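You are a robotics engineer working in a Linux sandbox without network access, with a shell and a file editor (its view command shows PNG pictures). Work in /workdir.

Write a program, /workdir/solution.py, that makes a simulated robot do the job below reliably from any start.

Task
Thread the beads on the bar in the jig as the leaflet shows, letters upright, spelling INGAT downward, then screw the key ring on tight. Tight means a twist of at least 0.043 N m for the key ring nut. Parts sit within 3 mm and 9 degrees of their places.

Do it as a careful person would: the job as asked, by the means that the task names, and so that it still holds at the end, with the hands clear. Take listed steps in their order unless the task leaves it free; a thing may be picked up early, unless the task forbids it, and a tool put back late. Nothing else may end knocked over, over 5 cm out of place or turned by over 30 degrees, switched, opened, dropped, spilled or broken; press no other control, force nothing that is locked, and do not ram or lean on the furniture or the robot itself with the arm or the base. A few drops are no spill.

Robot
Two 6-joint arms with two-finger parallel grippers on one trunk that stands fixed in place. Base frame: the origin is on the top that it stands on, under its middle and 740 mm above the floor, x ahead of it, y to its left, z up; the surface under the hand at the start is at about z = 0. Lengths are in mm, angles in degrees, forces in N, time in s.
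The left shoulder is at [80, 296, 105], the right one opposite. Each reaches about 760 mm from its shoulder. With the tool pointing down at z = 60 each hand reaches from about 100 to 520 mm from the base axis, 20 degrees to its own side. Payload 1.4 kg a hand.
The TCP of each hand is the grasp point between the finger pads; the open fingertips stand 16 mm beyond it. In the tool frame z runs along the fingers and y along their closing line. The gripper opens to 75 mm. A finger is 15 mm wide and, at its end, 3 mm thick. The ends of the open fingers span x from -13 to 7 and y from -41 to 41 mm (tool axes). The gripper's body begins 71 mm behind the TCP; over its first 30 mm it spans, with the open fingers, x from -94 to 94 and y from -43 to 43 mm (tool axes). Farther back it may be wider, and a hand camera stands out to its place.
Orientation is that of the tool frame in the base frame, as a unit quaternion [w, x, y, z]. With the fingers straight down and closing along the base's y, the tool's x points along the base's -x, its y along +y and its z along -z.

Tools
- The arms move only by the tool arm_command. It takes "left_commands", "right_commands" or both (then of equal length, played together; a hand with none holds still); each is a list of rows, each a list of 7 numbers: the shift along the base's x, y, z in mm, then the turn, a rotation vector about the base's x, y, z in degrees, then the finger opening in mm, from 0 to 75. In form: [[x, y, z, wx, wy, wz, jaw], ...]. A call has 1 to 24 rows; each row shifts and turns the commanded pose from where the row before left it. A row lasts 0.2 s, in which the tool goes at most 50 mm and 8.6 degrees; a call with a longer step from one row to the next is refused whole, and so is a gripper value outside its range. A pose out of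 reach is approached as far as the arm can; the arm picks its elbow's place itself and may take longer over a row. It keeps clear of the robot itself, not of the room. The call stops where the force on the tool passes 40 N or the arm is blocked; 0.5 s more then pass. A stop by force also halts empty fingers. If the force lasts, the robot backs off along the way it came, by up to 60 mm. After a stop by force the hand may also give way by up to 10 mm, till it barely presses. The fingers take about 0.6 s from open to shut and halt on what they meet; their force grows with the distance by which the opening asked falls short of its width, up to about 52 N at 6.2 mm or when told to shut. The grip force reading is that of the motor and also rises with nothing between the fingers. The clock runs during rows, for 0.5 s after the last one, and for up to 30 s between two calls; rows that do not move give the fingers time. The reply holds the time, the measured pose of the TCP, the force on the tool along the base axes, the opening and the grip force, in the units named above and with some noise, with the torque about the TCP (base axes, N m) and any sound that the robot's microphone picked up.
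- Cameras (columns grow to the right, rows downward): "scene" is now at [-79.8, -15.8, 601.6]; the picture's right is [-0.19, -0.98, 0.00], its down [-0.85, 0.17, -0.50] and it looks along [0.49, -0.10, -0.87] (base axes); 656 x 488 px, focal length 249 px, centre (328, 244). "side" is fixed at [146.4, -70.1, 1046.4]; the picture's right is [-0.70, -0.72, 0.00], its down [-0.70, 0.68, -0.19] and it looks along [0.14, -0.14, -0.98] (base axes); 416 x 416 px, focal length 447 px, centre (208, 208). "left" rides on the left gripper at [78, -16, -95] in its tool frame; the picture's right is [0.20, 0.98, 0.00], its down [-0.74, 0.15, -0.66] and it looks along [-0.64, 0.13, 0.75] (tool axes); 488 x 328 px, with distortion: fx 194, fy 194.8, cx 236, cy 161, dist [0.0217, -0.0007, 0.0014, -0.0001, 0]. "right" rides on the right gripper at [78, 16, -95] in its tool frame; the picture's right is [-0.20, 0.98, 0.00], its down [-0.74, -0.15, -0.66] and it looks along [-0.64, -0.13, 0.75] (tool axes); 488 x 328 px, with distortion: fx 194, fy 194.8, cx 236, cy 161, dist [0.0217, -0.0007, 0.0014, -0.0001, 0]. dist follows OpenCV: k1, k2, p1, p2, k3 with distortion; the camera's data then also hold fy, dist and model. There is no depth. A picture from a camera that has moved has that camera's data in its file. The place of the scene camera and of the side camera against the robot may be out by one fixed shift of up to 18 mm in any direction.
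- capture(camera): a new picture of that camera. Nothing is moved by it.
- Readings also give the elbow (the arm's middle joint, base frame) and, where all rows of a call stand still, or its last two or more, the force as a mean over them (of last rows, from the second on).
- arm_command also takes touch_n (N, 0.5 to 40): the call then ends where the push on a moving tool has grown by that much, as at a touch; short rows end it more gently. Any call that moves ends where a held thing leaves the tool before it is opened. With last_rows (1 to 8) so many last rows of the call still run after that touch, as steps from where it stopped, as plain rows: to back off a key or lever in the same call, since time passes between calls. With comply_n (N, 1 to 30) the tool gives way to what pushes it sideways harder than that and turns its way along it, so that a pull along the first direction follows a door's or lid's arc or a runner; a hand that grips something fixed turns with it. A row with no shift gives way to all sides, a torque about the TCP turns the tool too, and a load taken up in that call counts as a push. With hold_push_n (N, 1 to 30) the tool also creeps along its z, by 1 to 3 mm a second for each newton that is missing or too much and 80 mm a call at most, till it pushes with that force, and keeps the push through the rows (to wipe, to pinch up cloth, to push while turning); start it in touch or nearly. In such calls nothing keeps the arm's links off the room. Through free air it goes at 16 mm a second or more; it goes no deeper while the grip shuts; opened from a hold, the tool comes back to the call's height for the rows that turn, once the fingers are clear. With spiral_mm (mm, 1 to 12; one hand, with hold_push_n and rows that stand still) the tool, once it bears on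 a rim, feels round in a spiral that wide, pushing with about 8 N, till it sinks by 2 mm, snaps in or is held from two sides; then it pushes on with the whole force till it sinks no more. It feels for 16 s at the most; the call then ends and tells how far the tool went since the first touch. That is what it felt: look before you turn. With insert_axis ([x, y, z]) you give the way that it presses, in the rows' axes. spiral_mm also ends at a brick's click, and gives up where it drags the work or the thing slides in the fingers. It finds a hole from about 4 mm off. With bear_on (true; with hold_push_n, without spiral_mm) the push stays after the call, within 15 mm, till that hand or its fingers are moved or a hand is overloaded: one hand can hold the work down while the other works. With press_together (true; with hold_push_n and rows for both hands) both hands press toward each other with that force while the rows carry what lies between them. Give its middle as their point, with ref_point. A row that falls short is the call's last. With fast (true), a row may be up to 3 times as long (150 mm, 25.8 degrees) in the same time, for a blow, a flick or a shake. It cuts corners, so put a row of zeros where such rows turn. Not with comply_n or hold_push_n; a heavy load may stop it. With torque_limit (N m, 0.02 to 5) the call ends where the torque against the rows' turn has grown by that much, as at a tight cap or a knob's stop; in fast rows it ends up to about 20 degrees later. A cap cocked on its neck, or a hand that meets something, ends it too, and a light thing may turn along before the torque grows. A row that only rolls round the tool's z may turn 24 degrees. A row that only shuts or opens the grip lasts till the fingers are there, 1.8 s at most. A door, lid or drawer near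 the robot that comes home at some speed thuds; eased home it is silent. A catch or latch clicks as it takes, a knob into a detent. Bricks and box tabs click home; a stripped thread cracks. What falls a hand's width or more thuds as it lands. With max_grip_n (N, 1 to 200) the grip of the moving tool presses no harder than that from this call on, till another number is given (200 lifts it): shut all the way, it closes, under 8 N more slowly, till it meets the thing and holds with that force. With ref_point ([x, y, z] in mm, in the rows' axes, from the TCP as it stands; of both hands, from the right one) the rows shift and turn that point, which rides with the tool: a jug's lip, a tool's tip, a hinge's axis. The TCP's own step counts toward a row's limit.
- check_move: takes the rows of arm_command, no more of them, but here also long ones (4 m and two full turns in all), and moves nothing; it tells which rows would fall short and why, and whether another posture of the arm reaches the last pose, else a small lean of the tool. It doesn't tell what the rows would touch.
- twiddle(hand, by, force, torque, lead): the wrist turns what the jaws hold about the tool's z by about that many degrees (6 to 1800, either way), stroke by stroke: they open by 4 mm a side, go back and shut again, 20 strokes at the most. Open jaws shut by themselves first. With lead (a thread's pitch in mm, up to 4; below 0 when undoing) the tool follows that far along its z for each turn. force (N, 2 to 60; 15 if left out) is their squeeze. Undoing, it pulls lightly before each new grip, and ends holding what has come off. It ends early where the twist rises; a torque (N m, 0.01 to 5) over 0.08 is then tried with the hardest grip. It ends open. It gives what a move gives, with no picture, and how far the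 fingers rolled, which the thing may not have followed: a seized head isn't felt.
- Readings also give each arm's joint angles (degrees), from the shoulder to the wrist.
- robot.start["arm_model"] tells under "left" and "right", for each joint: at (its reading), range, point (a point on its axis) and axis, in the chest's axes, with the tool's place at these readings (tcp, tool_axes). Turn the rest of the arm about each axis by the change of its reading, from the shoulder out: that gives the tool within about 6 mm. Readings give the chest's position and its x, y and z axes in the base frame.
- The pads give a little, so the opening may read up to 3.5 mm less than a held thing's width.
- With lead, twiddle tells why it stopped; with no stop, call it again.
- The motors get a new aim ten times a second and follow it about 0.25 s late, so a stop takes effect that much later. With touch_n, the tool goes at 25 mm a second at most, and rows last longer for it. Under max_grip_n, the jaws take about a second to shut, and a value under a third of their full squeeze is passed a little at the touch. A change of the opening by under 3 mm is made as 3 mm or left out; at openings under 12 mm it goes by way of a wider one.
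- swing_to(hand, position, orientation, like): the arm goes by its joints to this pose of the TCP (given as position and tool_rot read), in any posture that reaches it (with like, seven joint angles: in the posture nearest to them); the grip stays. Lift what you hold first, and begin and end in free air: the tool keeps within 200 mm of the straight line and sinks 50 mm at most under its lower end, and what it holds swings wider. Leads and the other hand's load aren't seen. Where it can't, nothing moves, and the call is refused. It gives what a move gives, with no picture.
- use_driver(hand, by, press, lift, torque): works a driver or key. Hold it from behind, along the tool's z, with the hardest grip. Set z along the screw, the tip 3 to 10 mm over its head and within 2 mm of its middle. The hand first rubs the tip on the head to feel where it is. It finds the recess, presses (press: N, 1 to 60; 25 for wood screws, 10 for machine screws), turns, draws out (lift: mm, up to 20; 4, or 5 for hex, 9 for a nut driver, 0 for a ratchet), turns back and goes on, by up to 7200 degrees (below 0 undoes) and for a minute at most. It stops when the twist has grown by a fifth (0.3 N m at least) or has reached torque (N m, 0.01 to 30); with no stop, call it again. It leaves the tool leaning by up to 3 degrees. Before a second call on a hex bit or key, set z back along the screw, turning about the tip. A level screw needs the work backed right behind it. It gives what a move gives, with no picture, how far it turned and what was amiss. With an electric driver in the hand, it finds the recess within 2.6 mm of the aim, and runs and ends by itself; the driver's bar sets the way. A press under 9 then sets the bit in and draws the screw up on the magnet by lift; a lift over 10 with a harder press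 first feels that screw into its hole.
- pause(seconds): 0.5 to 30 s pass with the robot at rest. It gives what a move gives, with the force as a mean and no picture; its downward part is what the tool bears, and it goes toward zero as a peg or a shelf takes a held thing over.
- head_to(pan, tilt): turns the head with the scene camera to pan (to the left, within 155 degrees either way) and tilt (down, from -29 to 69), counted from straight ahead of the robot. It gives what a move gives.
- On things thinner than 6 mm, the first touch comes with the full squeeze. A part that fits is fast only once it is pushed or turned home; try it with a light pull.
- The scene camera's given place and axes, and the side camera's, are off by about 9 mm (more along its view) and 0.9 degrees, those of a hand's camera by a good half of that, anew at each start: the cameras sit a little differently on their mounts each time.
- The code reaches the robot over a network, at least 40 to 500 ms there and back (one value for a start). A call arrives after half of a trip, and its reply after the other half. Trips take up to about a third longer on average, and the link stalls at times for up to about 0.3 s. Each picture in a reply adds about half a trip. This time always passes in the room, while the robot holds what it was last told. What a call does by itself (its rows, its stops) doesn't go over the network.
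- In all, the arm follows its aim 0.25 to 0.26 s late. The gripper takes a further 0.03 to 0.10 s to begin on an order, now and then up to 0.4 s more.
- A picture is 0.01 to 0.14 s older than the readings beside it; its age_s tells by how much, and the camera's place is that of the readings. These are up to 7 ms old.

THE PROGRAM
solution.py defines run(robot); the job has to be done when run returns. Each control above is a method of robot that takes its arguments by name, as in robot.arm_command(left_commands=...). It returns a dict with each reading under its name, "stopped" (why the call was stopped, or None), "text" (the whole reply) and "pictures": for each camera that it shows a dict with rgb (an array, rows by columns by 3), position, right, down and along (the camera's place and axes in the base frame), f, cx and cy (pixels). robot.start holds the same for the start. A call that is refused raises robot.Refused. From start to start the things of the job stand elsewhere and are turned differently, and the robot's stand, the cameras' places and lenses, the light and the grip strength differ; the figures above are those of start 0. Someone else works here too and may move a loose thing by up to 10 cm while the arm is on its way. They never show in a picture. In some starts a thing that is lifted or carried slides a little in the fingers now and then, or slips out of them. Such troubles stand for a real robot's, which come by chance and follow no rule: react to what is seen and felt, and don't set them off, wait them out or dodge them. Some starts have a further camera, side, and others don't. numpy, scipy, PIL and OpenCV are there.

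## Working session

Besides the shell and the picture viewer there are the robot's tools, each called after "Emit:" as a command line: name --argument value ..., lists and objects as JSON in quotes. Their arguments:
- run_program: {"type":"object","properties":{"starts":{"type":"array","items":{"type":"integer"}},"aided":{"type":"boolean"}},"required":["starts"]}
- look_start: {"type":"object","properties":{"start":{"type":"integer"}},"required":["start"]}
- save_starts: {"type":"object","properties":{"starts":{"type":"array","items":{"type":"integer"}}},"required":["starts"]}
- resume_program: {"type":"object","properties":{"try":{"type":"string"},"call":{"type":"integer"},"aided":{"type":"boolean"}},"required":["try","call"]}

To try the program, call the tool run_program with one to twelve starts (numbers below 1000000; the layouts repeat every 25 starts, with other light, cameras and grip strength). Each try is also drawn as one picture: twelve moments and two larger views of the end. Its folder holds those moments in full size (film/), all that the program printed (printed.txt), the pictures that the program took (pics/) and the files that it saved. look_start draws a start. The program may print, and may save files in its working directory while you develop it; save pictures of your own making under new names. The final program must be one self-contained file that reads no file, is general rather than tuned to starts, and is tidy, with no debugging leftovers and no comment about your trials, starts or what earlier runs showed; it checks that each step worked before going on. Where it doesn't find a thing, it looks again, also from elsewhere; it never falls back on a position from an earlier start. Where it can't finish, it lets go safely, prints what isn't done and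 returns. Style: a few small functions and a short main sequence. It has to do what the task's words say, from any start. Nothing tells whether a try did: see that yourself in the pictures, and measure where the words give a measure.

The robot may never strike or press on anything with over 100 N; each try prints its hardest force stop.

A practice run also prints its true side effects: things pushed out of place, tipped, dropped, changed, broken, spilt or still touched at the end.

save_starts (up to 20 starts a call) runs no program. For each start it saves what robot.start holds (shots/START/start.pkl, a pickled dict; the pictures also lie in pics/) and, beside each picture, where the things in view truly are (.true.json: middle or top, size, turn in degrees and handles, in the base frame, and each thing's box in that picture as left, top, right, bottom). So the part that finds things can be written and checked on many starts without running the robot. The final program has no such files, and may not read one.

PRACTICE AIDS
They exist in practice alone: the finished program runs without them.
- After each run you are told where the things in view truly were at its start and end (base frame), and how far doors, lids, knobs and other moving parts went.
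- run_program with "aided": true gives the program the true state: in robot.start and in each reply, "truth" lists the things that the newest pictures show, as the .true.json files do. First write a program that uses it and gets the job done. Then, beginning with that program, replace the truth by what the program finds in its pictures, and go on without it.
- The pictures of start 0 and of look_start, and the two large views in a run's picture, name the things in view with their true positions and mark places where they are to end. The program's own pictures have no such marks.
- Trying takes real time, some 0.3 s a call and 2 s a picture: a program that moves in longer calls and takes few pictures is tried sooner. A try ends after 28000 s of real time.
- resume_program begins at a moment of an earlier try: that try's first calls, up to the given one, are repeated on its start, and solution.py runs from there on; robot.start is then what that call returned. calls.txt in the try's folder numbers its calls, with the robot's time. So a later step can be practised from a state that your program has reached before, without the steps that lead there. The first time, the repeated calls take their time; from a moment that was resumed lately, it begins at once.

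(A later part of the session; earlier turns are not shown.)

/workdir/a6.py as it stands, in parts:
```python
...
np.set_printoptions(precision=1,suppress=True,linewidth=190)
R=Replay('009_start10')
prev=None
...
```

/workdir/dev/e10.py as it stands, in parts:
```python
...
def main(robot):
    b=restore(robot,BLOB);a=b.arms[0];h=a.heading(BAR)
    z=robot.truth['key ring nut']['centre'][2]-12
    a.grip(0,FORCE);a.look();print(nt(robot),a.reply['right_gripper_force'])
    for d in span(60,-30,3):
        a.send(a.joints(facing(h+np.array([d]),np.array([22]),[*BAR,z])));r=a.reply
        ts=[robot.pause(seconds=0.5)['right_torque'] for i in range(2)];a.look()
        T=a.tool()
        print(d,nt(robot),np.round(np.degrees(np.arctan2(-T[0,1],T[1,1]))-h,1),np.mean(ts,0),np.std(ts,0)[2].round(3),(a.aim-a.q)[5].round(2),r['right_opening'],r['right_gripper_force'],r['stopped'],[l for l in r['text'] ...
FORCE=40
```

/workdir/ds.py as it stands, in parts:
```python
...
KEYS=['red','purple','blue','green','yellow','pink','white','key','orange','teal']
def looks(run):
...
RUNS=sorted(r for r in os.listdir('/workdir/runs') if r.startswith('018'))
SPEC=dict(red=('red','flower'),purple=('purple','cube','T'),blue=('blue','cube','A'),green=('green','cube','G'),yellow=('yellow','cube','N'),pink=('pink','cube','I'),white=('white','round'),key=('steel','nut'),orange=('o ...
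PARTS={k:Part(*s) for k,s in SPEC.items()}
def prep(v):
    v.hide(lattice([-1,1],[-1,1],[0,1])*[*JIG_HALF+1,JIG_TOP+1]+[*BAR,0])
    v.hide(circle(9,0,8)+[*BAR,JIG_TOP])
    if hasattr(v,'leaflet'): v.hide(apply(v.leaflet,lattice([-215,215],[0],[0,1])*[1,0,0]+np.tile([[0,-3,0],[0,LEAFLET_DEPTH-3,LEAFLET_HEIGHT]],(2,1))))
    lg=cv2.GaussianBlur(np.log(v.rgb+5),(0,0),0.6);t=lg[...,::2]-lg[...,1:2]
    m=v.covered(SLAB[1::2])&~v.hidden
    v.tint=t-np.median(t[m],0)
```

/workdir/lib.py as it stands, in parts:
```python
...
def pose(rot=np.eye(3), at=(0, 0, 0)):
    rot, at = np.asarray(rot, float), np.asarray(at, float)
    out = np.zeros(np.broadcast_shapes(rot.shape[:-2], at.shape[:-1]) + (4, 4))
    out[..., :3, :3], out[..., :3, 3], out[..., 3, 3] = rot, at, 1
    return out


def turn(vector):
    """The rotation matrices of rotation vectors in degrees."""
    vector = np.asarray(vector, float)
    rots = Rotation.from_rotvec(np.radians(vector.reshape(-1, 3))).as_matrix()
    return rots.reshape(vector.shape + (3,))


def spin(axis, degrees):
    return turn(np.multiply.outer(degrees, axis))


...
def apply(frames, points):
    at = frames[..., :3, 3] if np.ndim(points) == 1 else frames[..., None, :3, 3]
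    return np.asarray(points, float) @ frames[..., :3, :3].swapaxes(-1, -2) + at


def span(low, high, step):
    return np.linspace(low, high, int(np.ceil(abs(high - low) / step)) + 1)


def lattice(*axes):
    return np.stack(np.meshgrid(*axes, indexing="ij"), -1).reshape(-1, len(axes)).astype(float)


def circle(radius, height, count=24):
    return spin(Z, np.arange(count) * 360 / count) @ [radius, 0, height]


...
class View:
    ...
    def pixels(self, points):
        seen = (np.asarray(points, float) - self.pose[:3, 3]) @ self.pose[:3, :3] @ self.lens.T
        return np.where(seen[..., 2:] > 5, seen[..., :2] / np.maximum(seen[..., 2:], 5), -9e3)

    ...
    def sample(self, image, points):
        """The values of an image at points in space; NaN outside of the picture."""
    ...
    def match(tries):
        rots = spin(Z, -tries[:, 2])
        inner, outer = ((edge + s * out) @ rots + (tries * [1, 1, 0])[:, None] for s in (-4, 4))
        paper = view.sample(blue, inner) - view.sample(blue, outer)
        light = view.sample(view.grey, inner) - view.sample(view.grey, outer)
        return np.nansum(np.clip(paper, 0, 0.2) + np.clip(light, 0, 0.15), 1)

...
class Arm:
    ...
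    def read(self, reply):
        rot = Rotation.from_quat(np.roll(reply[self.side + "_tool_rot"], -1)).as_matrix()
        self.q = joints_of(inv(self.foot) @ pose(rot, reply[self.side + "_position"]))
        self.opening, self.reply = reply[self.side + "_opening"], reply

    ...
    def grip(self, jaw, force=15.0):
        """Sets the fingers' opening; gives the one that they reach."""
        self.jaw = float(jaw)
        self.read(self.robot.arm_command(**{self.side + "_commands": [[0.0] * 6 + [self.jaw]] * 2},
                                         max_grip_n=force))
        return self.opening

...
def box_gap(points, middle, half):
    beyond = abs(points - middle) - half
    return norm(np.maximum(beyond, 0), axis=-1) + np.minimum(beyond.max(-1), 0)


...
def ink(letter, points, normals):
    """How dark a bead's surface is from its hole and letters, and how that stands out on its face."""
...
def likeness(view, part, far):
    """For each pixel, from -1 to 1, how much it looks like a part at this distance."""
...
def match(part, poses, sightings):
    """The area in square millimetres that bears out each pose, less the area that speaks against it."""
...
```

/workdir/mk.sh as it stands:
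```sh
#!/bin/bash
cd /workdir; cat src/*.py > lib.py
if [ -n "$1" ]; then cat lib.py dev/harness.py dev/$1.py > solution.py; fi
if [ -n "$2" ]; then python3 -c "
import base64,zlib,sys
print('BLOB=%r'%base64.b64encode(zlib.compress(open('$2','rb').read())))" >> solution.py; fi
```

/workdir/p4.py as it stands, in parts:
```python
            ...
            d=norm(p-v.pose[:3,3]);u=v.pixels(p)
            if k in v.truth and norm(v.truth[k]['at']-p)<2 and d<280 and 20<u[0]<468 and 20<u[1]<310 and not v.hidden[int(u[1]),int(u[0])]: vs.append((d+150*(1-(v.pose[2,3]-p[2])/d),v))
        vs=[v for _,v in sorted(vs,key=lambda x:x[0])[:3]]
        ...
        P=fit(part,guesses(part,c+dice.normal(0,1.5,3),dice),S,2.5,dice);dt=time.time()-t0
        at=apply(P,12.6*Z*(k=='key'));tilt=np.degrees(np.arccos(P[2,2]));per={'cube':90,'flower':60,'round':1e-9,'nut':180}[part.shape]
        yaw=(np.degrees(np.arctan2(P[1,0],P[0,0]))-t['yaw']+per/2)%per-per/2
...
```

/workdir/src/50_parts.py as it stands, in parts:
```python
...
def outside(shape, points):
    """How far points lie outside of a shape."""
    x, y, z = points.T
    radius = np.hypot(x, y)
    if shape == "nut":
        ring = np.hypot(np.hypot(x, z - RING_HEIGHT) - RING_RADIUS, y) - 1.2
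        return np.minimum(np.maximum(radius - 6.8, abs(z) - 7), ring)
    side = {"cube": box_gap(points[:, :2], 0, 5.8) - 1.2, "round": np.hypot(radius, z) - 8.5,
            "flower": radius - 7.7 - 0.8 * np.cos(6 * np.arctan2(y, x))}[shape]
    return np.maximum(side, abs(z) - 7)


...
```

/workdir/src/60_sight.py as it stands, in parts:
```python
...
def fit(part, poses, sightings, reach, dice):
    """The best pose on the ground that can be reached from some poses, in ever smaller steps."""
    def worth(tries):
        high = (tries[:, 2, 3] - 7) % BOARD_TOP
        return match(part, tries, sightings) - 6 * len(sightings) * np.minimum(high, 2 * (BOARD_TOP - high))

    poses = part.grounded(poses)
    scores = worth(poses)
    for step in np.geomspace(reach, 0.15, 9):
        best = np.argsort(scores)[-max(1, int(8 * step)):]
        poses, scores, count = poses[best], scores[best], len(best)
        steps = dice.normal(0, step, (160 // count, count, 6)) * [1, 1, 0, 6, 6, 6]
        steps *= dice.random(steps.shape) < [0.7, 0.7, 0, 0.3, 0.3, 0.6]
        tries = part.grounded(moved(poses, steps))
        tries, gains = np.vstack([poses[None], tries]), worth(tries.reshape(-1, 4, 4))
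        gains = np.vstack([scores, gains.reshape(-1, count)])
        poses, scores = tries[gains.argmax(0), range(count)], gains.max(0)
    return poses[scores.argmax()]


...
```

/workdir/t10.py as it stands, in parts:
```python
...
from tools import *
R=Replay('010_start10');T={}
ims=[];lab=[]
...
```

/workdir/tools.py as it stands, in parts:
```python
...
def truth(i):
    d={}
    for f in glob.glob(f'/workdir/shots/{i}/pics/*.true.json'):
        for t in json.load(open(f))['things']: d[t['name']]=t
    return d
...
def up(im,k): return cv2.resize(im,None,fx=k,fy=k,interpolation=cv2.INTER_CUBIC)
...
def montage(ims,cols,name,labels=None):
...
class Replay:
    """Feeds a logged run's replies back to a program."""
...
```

View /workdir/tmp/m.png

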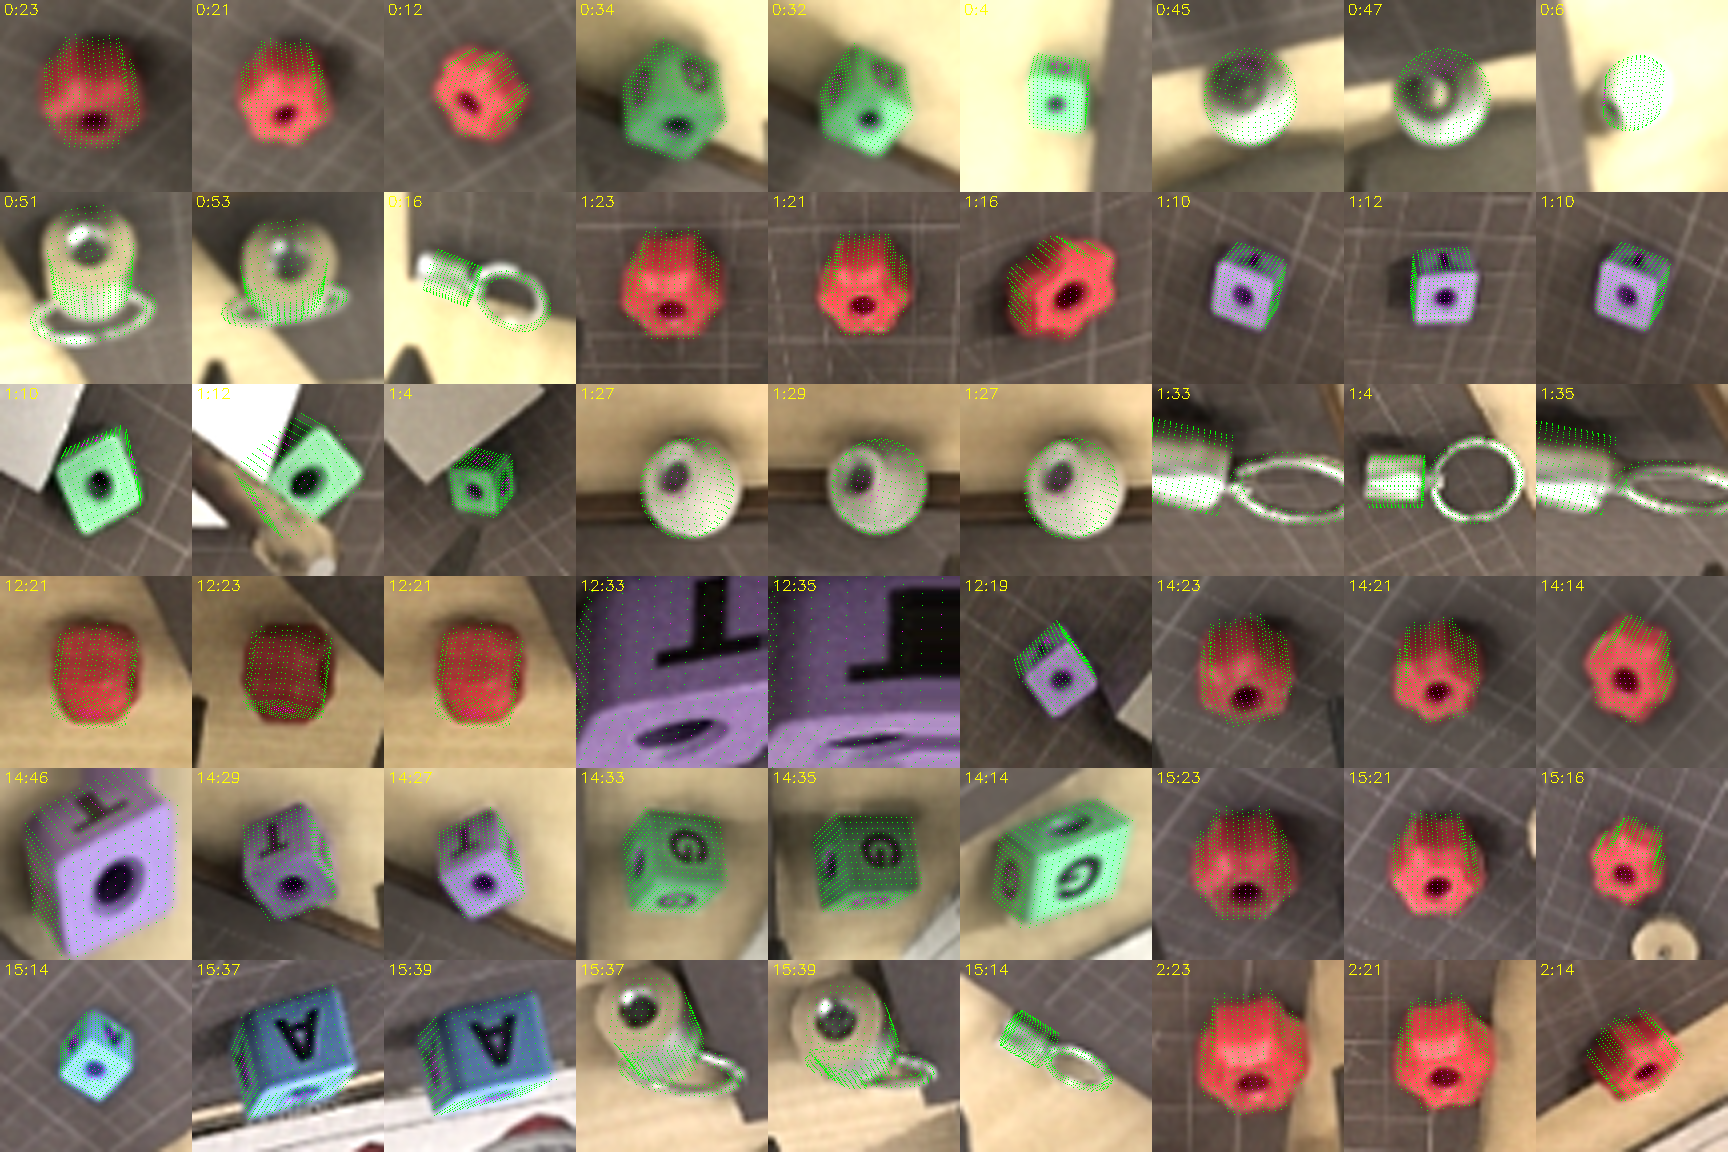

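```bash
cd /workdir && cat > p5.py <<'E'
exec(open('ds.py').read())
c=[]
for run in RUNS+['010_start10','009_start10']:
    for v in looks(run):
        t=v.truth.get('red')
        if not t: continue
        p=t['at'];w=v.pose[:3,3]-p;d=norm(w);u=v.pixels(p)
        if 20<u[0]<468 and 20<u[1]<310 and not v.hidden[int(u[1]),int(u[0])]: c.append((w@-v.pose[:3,2],v,t))
ims=[];lab=[]
for d,v,t in sorted(c,key=lambda x:x[0])[:24]:
    p=t['at'];z=p-v.pose[:3,3];z/=norm(z);x=np.cross(z,Z);x/=norm(x);y=np.cross(z,x)
    g=lattice(span(-14,14,.1),span(-14,14,.1));im=v.sample(v.rgb,p+g[:,:1]*y+g[:,1:]*x).reshape(281,281,3)
    im=np.nan_to_num(im);im=np.clip(im*230/np.percentile(im,99),0,255).astype(np.uint8)
    for l in circle(8.5,7,6)@spin(Z,-t['yaw']): cv2.circle(im,(int(140+10*l@x),int(140+10*l@y)),2,(0,255,0),-1)
    ims.append(im);lab.append(f'{v.tag[9:]} {d:.0f}')
montage(ims,6,'m',lab)
E
python3 p5.py
```

```text
(no output)
```

View /workdir/tmp/m.png

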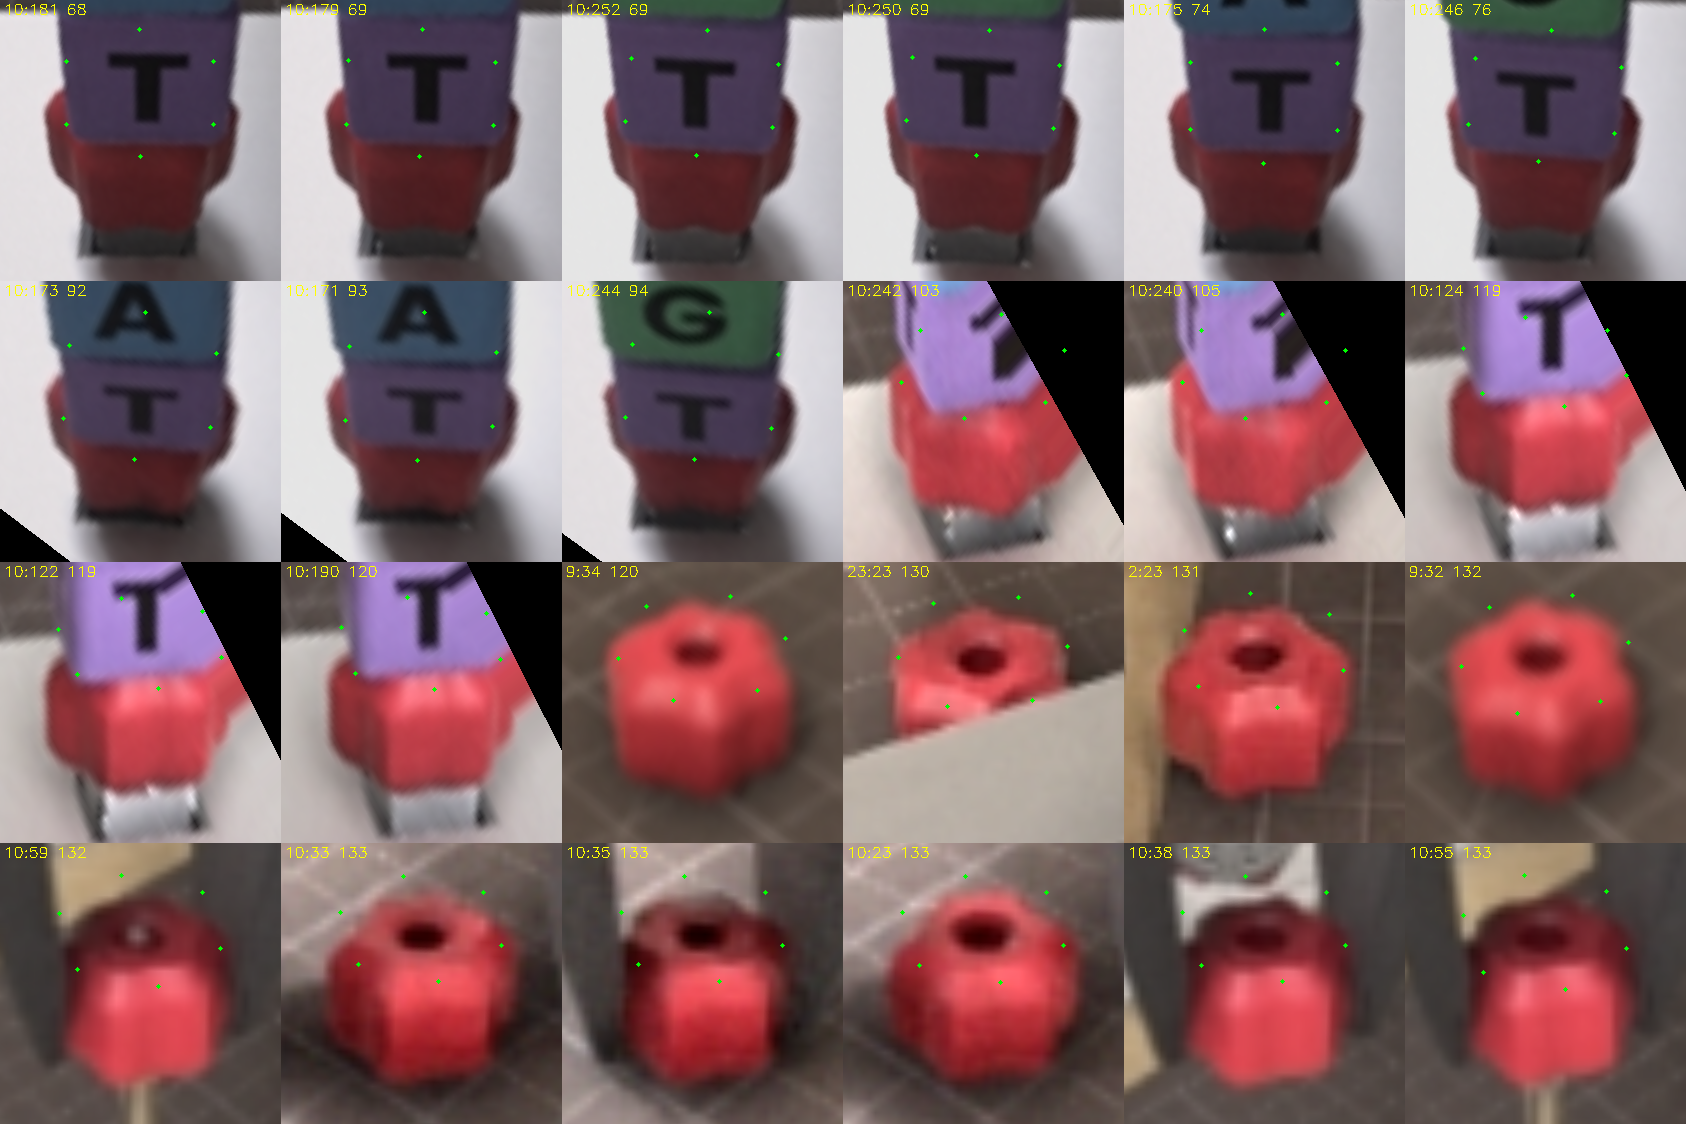

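```bash
cd /workdir && python3 - <<'E'
from tools import *
for run in ('009_start10','010_start10'):
    R=Replay(run)
    print([r['right_opening'] for n,k,r in R.log if k.get('max_grip_n') and r['right_opening']<20])
p='src/50_parts.py';s=open(p).read()
s=s.replace('''            "flower": radius - 7.7 - 0.8 * np.cos(6 * np.arctan2(y, x))}[shape]
    return np.maximum(side, abs(z) - 7)''','''            "flower": radius - 7.8 + 0.7 * np.cos(6 * np.arctan2(y, x))}[shape]
    edge = {"cube": 0.8, "round": 0.1, "flower": 2.5}[shape]
    return box_gap(np.c_[side + 7, z].clip([0, -99]), 0, 7 - edge) - edge''')
s=s.replace('"cube": box_gap(points[:, :2], 0, 5.8) - 1.2,','"cube": box_gap(points[:, :2], 0, 5.5) - 1.5,')
s=s.replace(".clip([0, -99])",".clip([0, -99], 99)")
open(p,'w').write(s)
p='src/60_sight.py';s=open(p).read()
s=s.replace('''    for step in np.geomspace(reach, 0.15, 9):
''','''    for step in np.geomspace(reach, 0.15, 9):
        if part.shape == "cube" and 0.3 < step < 1:
            poses = np.vstack([poses, poses[scores.argmax()] @ CUBE_FACES])
            scores = np.r_[scores, worth(poses[-len(CUBE_FACES):])]
''')
s=s.replace("SLAB = ","CUBE_FACES = pose(turn([180 * X, 90 * X, -90 * X, 90 * Y, -90 * Y]))\nSLAB = ")
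open(p,'w').write(s)
E
./mk.sh; sed -i 's/np.arccos(P\[2,2\])/np.arccos(np.clip(P[2,2],-1,1))/; s/and d<280 and/and 100<d<280 and v.fixed and/' p4.py; python3 p4.py all
```

```text
[16.5, 13.6, 13.6, 13.9, 13.9, 13.6, 16.1]
[16.5, 13.6, 13.6, 13.4, 13.9, 13.9, 16.1]
018_start0 white [-0.23 -0.45  0.5 ] 0 62 80 [159, 128, 79] 0.28
018_start0 key [0.06 1.59 0.48] 8 88 90 [88, 18] 0.3
018_start1 green [-1.12 -0.6   0.  ] -9 180 0 [156, 100, 84] 0.31
018_start1 white none
018_start1 key [-1.24 -0.88  0.04] 3 89 90 [80, 93, 37] 0.43
018_start12 red [ 1.6   4.36 -1.  ] 9 0 90 [201, 212] 0.2
018_start12 purple [-0.24 -0.15  0.  ] 3 90 0 [261, 212, 114] 0.33
018_start14 red [-0.5   0.15  0.  ] -9 0 0 [271, 222, 160] 0.32
018_start14 purple [-0.26 -0.06  0.  ] -1 180 0 [225, 185, 116] 0.37
018_start14 green [-0.11  0.22  0.01] 0 90 90 [236, 204, 105] 0.38
018_start15 blue [-0.19  0.05  0.34] -1 177 0 [152, 175, 138] 0.32
018_start15 key [ 0.04  2.22 -0.25] -4 91 89 [80, 40, 59] 0.49
018_start2 purple [-0.44  0.61 -0.  ] 8 90 90 [225, 154, 64] 0.34
018_start2 key [0.64 0.98 0.24] 7 89 90 [173, 85, 75] 0.44
018_start20 pink [-2.62 -1.04  0.15] 7 90 90 [136, 91, 105] 0.33
018_start20 white [ 0.24 -0.07  0.45] 0 7 0 [200, 180, 111] 0.27
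018_start23 red [-0.92 -1.07  1.95] -17 78 0 [220, 74, 40] 0.3
018_start23 purple [-0.29 -2.17  0.98] 11 90 90 [172] 0.14
018_start23 yellow [ 0.34 -0.03  0.  ] 0 90 90 [148, 103] 0.23
018_start23 white [ 0.11 -0.16  0.42] 0 7 0 [235, 237, 95] 0.27
018_start5 blue [ 7.73  1.74 -1.98] 3 90 90 [172, 72] 0.24
018_start6 purple [-0.96  0.18  0.  ] -1 180 0 [194, 165, 69] 0.36
018_start6 green [ 0.04 -0.42 -0.25] -20 37 34 [208, 198, 94] 0.39
018_start6 pink [-1.06  1.14  0.63] 2 5 0 [199, 192, 115] 0.4
018_start8 blue [0.14 0.95 0.03] 0 90 90 [196, 161, 178] 0.36
018_start8 white [-0.88  0.14  0.75] 0 13 0 [33, 64] 0.18
red [ 0.82  1.36  0.63  5.75 34.47] [0.67 0.55 0.   1.47 0.  ]
purple [ 0.47  0.74  0.28  2.1  77.94] [0.32 0.39 0.   0.84 0.  ]
blue [ 2.27  0.6   0.58  1.61 51.09] [0.29 0.17 0.   0.69 0.  ]
green [ 0.46  0.43  0.13  2.85 51.98] [0.17 0.31 0.   0.76 0.03]
yellow [0.45 0.27 0.06 1.27 0.45] [0.38 0.18 0.   0.65 0.  ]
pink [0.91 0.66 0.19 2.02 1.54] [0.42 0.48 0.   1.48 0.  ]
white [0.45 0.35 0.37 0.   7.79] [0.24 0.26 0.32 0.   5.37]
key [0.7  1.1  0.3  3.59 1.46] [0.49 0.93 0.25 1.44 1.39]
```

View /workdir/tmp/m.png

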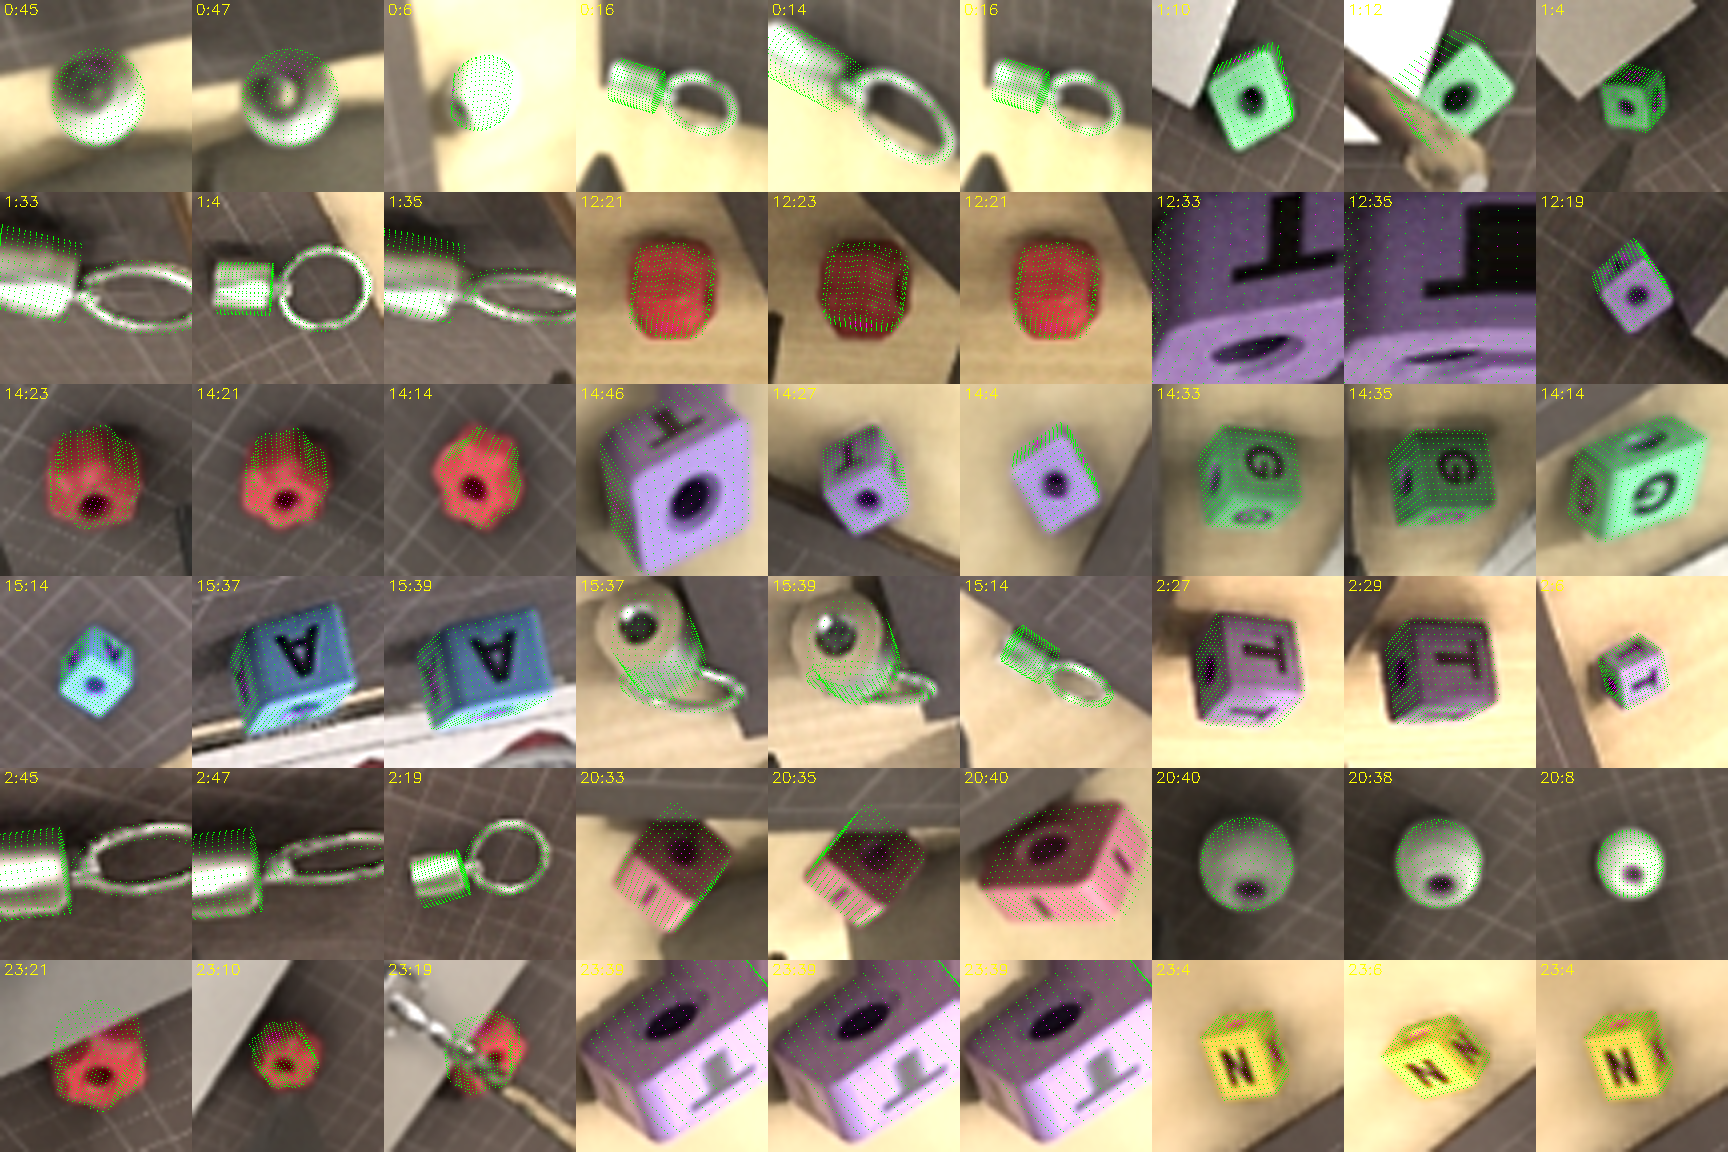

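```bash
cd /workdir && cat > p6.py <<'E'
exec(open('ds.py').read())
dice=np.random.default_rng(0);acc={k:[] for k in KEYS[1:6]}
g=lattice(span(7,-7,.1),span(-7,7,.1))
for run in RUNS+['010_start10']:
    for v in looks(run):
        if not v.fixed: continue
        prep(v)
        for k in acc:
            t=v.truth.get(k)
            if not t or t['tilt']>2 or t['at'][2]>20 or v.opening<25: continue
            p=t['at'];w=v.pose[:3,3]-p;d=norm(w);u=v.pixels(p)
            if not(d<165 and w[2]/d<.7 and 30<u[0]<458 and 30<u[1]<300 and not v.hidden[int(u[1]),int(u[0])]): continue
            part=PARTS[k];S=[(v,np.dstack([likeness(v,part,d),0*v.grey]))];dk=part.dark;
            P=pose(spin(Z,t['yaw']),p+lattice(*[span(-2,2,.25)]*2,[0]));m=match(part,P,S);P=P[m.argmax()]
            if m.max()<200*min(150/d,1)**2: continue
            for a in range(4):
                F=P@pose(spin(Z,90*a))
                if F[:3,0]@w/d>.65:
                    im=v.sample(v.grey,apply(F,np.c_[7+0*g[:,0],g[:,1],g[:,0]])).reshape(141,141);acc[k].append(np.exp(im-np.median(im)))
ims=[]
for k,a in acc.items():
    print(k,len(a));part=PARTS[k]
    m=np.nanmean(a,0);im=up(np.repeat(np.clip(m*180,0,255).astype(np.uint8)[...,None],3,2),2.5)
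    for i in range(15): cv2.line(im,(25*i,0),(25*i,5),(255,0,0));cv2.line(im,(0,25*i),(5,25*i),(255,0,0))
    cv2.drawMarker(im,(176,176),(0,255,0));ims.append(im)
for k in acc:
    pts=np.c_[7+0*g[:,0],g[:,1],g[:,0]];pts=np.vstack([pts,[[0,0,7]]]);d=ink(SPEC[k][2],pts,np.vstack([np.tile(X,(len(g),1)),Z]))[0][:-1].reshape(141,141)
    ims.append(up(np.repeat(np.clip((1-d)*180,0,255).astype(np.uint8)[...,None],3,2),2.5))
montage(ims,5,'m')
E
python3 p6.py
```

```text
purple 5
blue 3
green 4
yellow 6
pink 5
```

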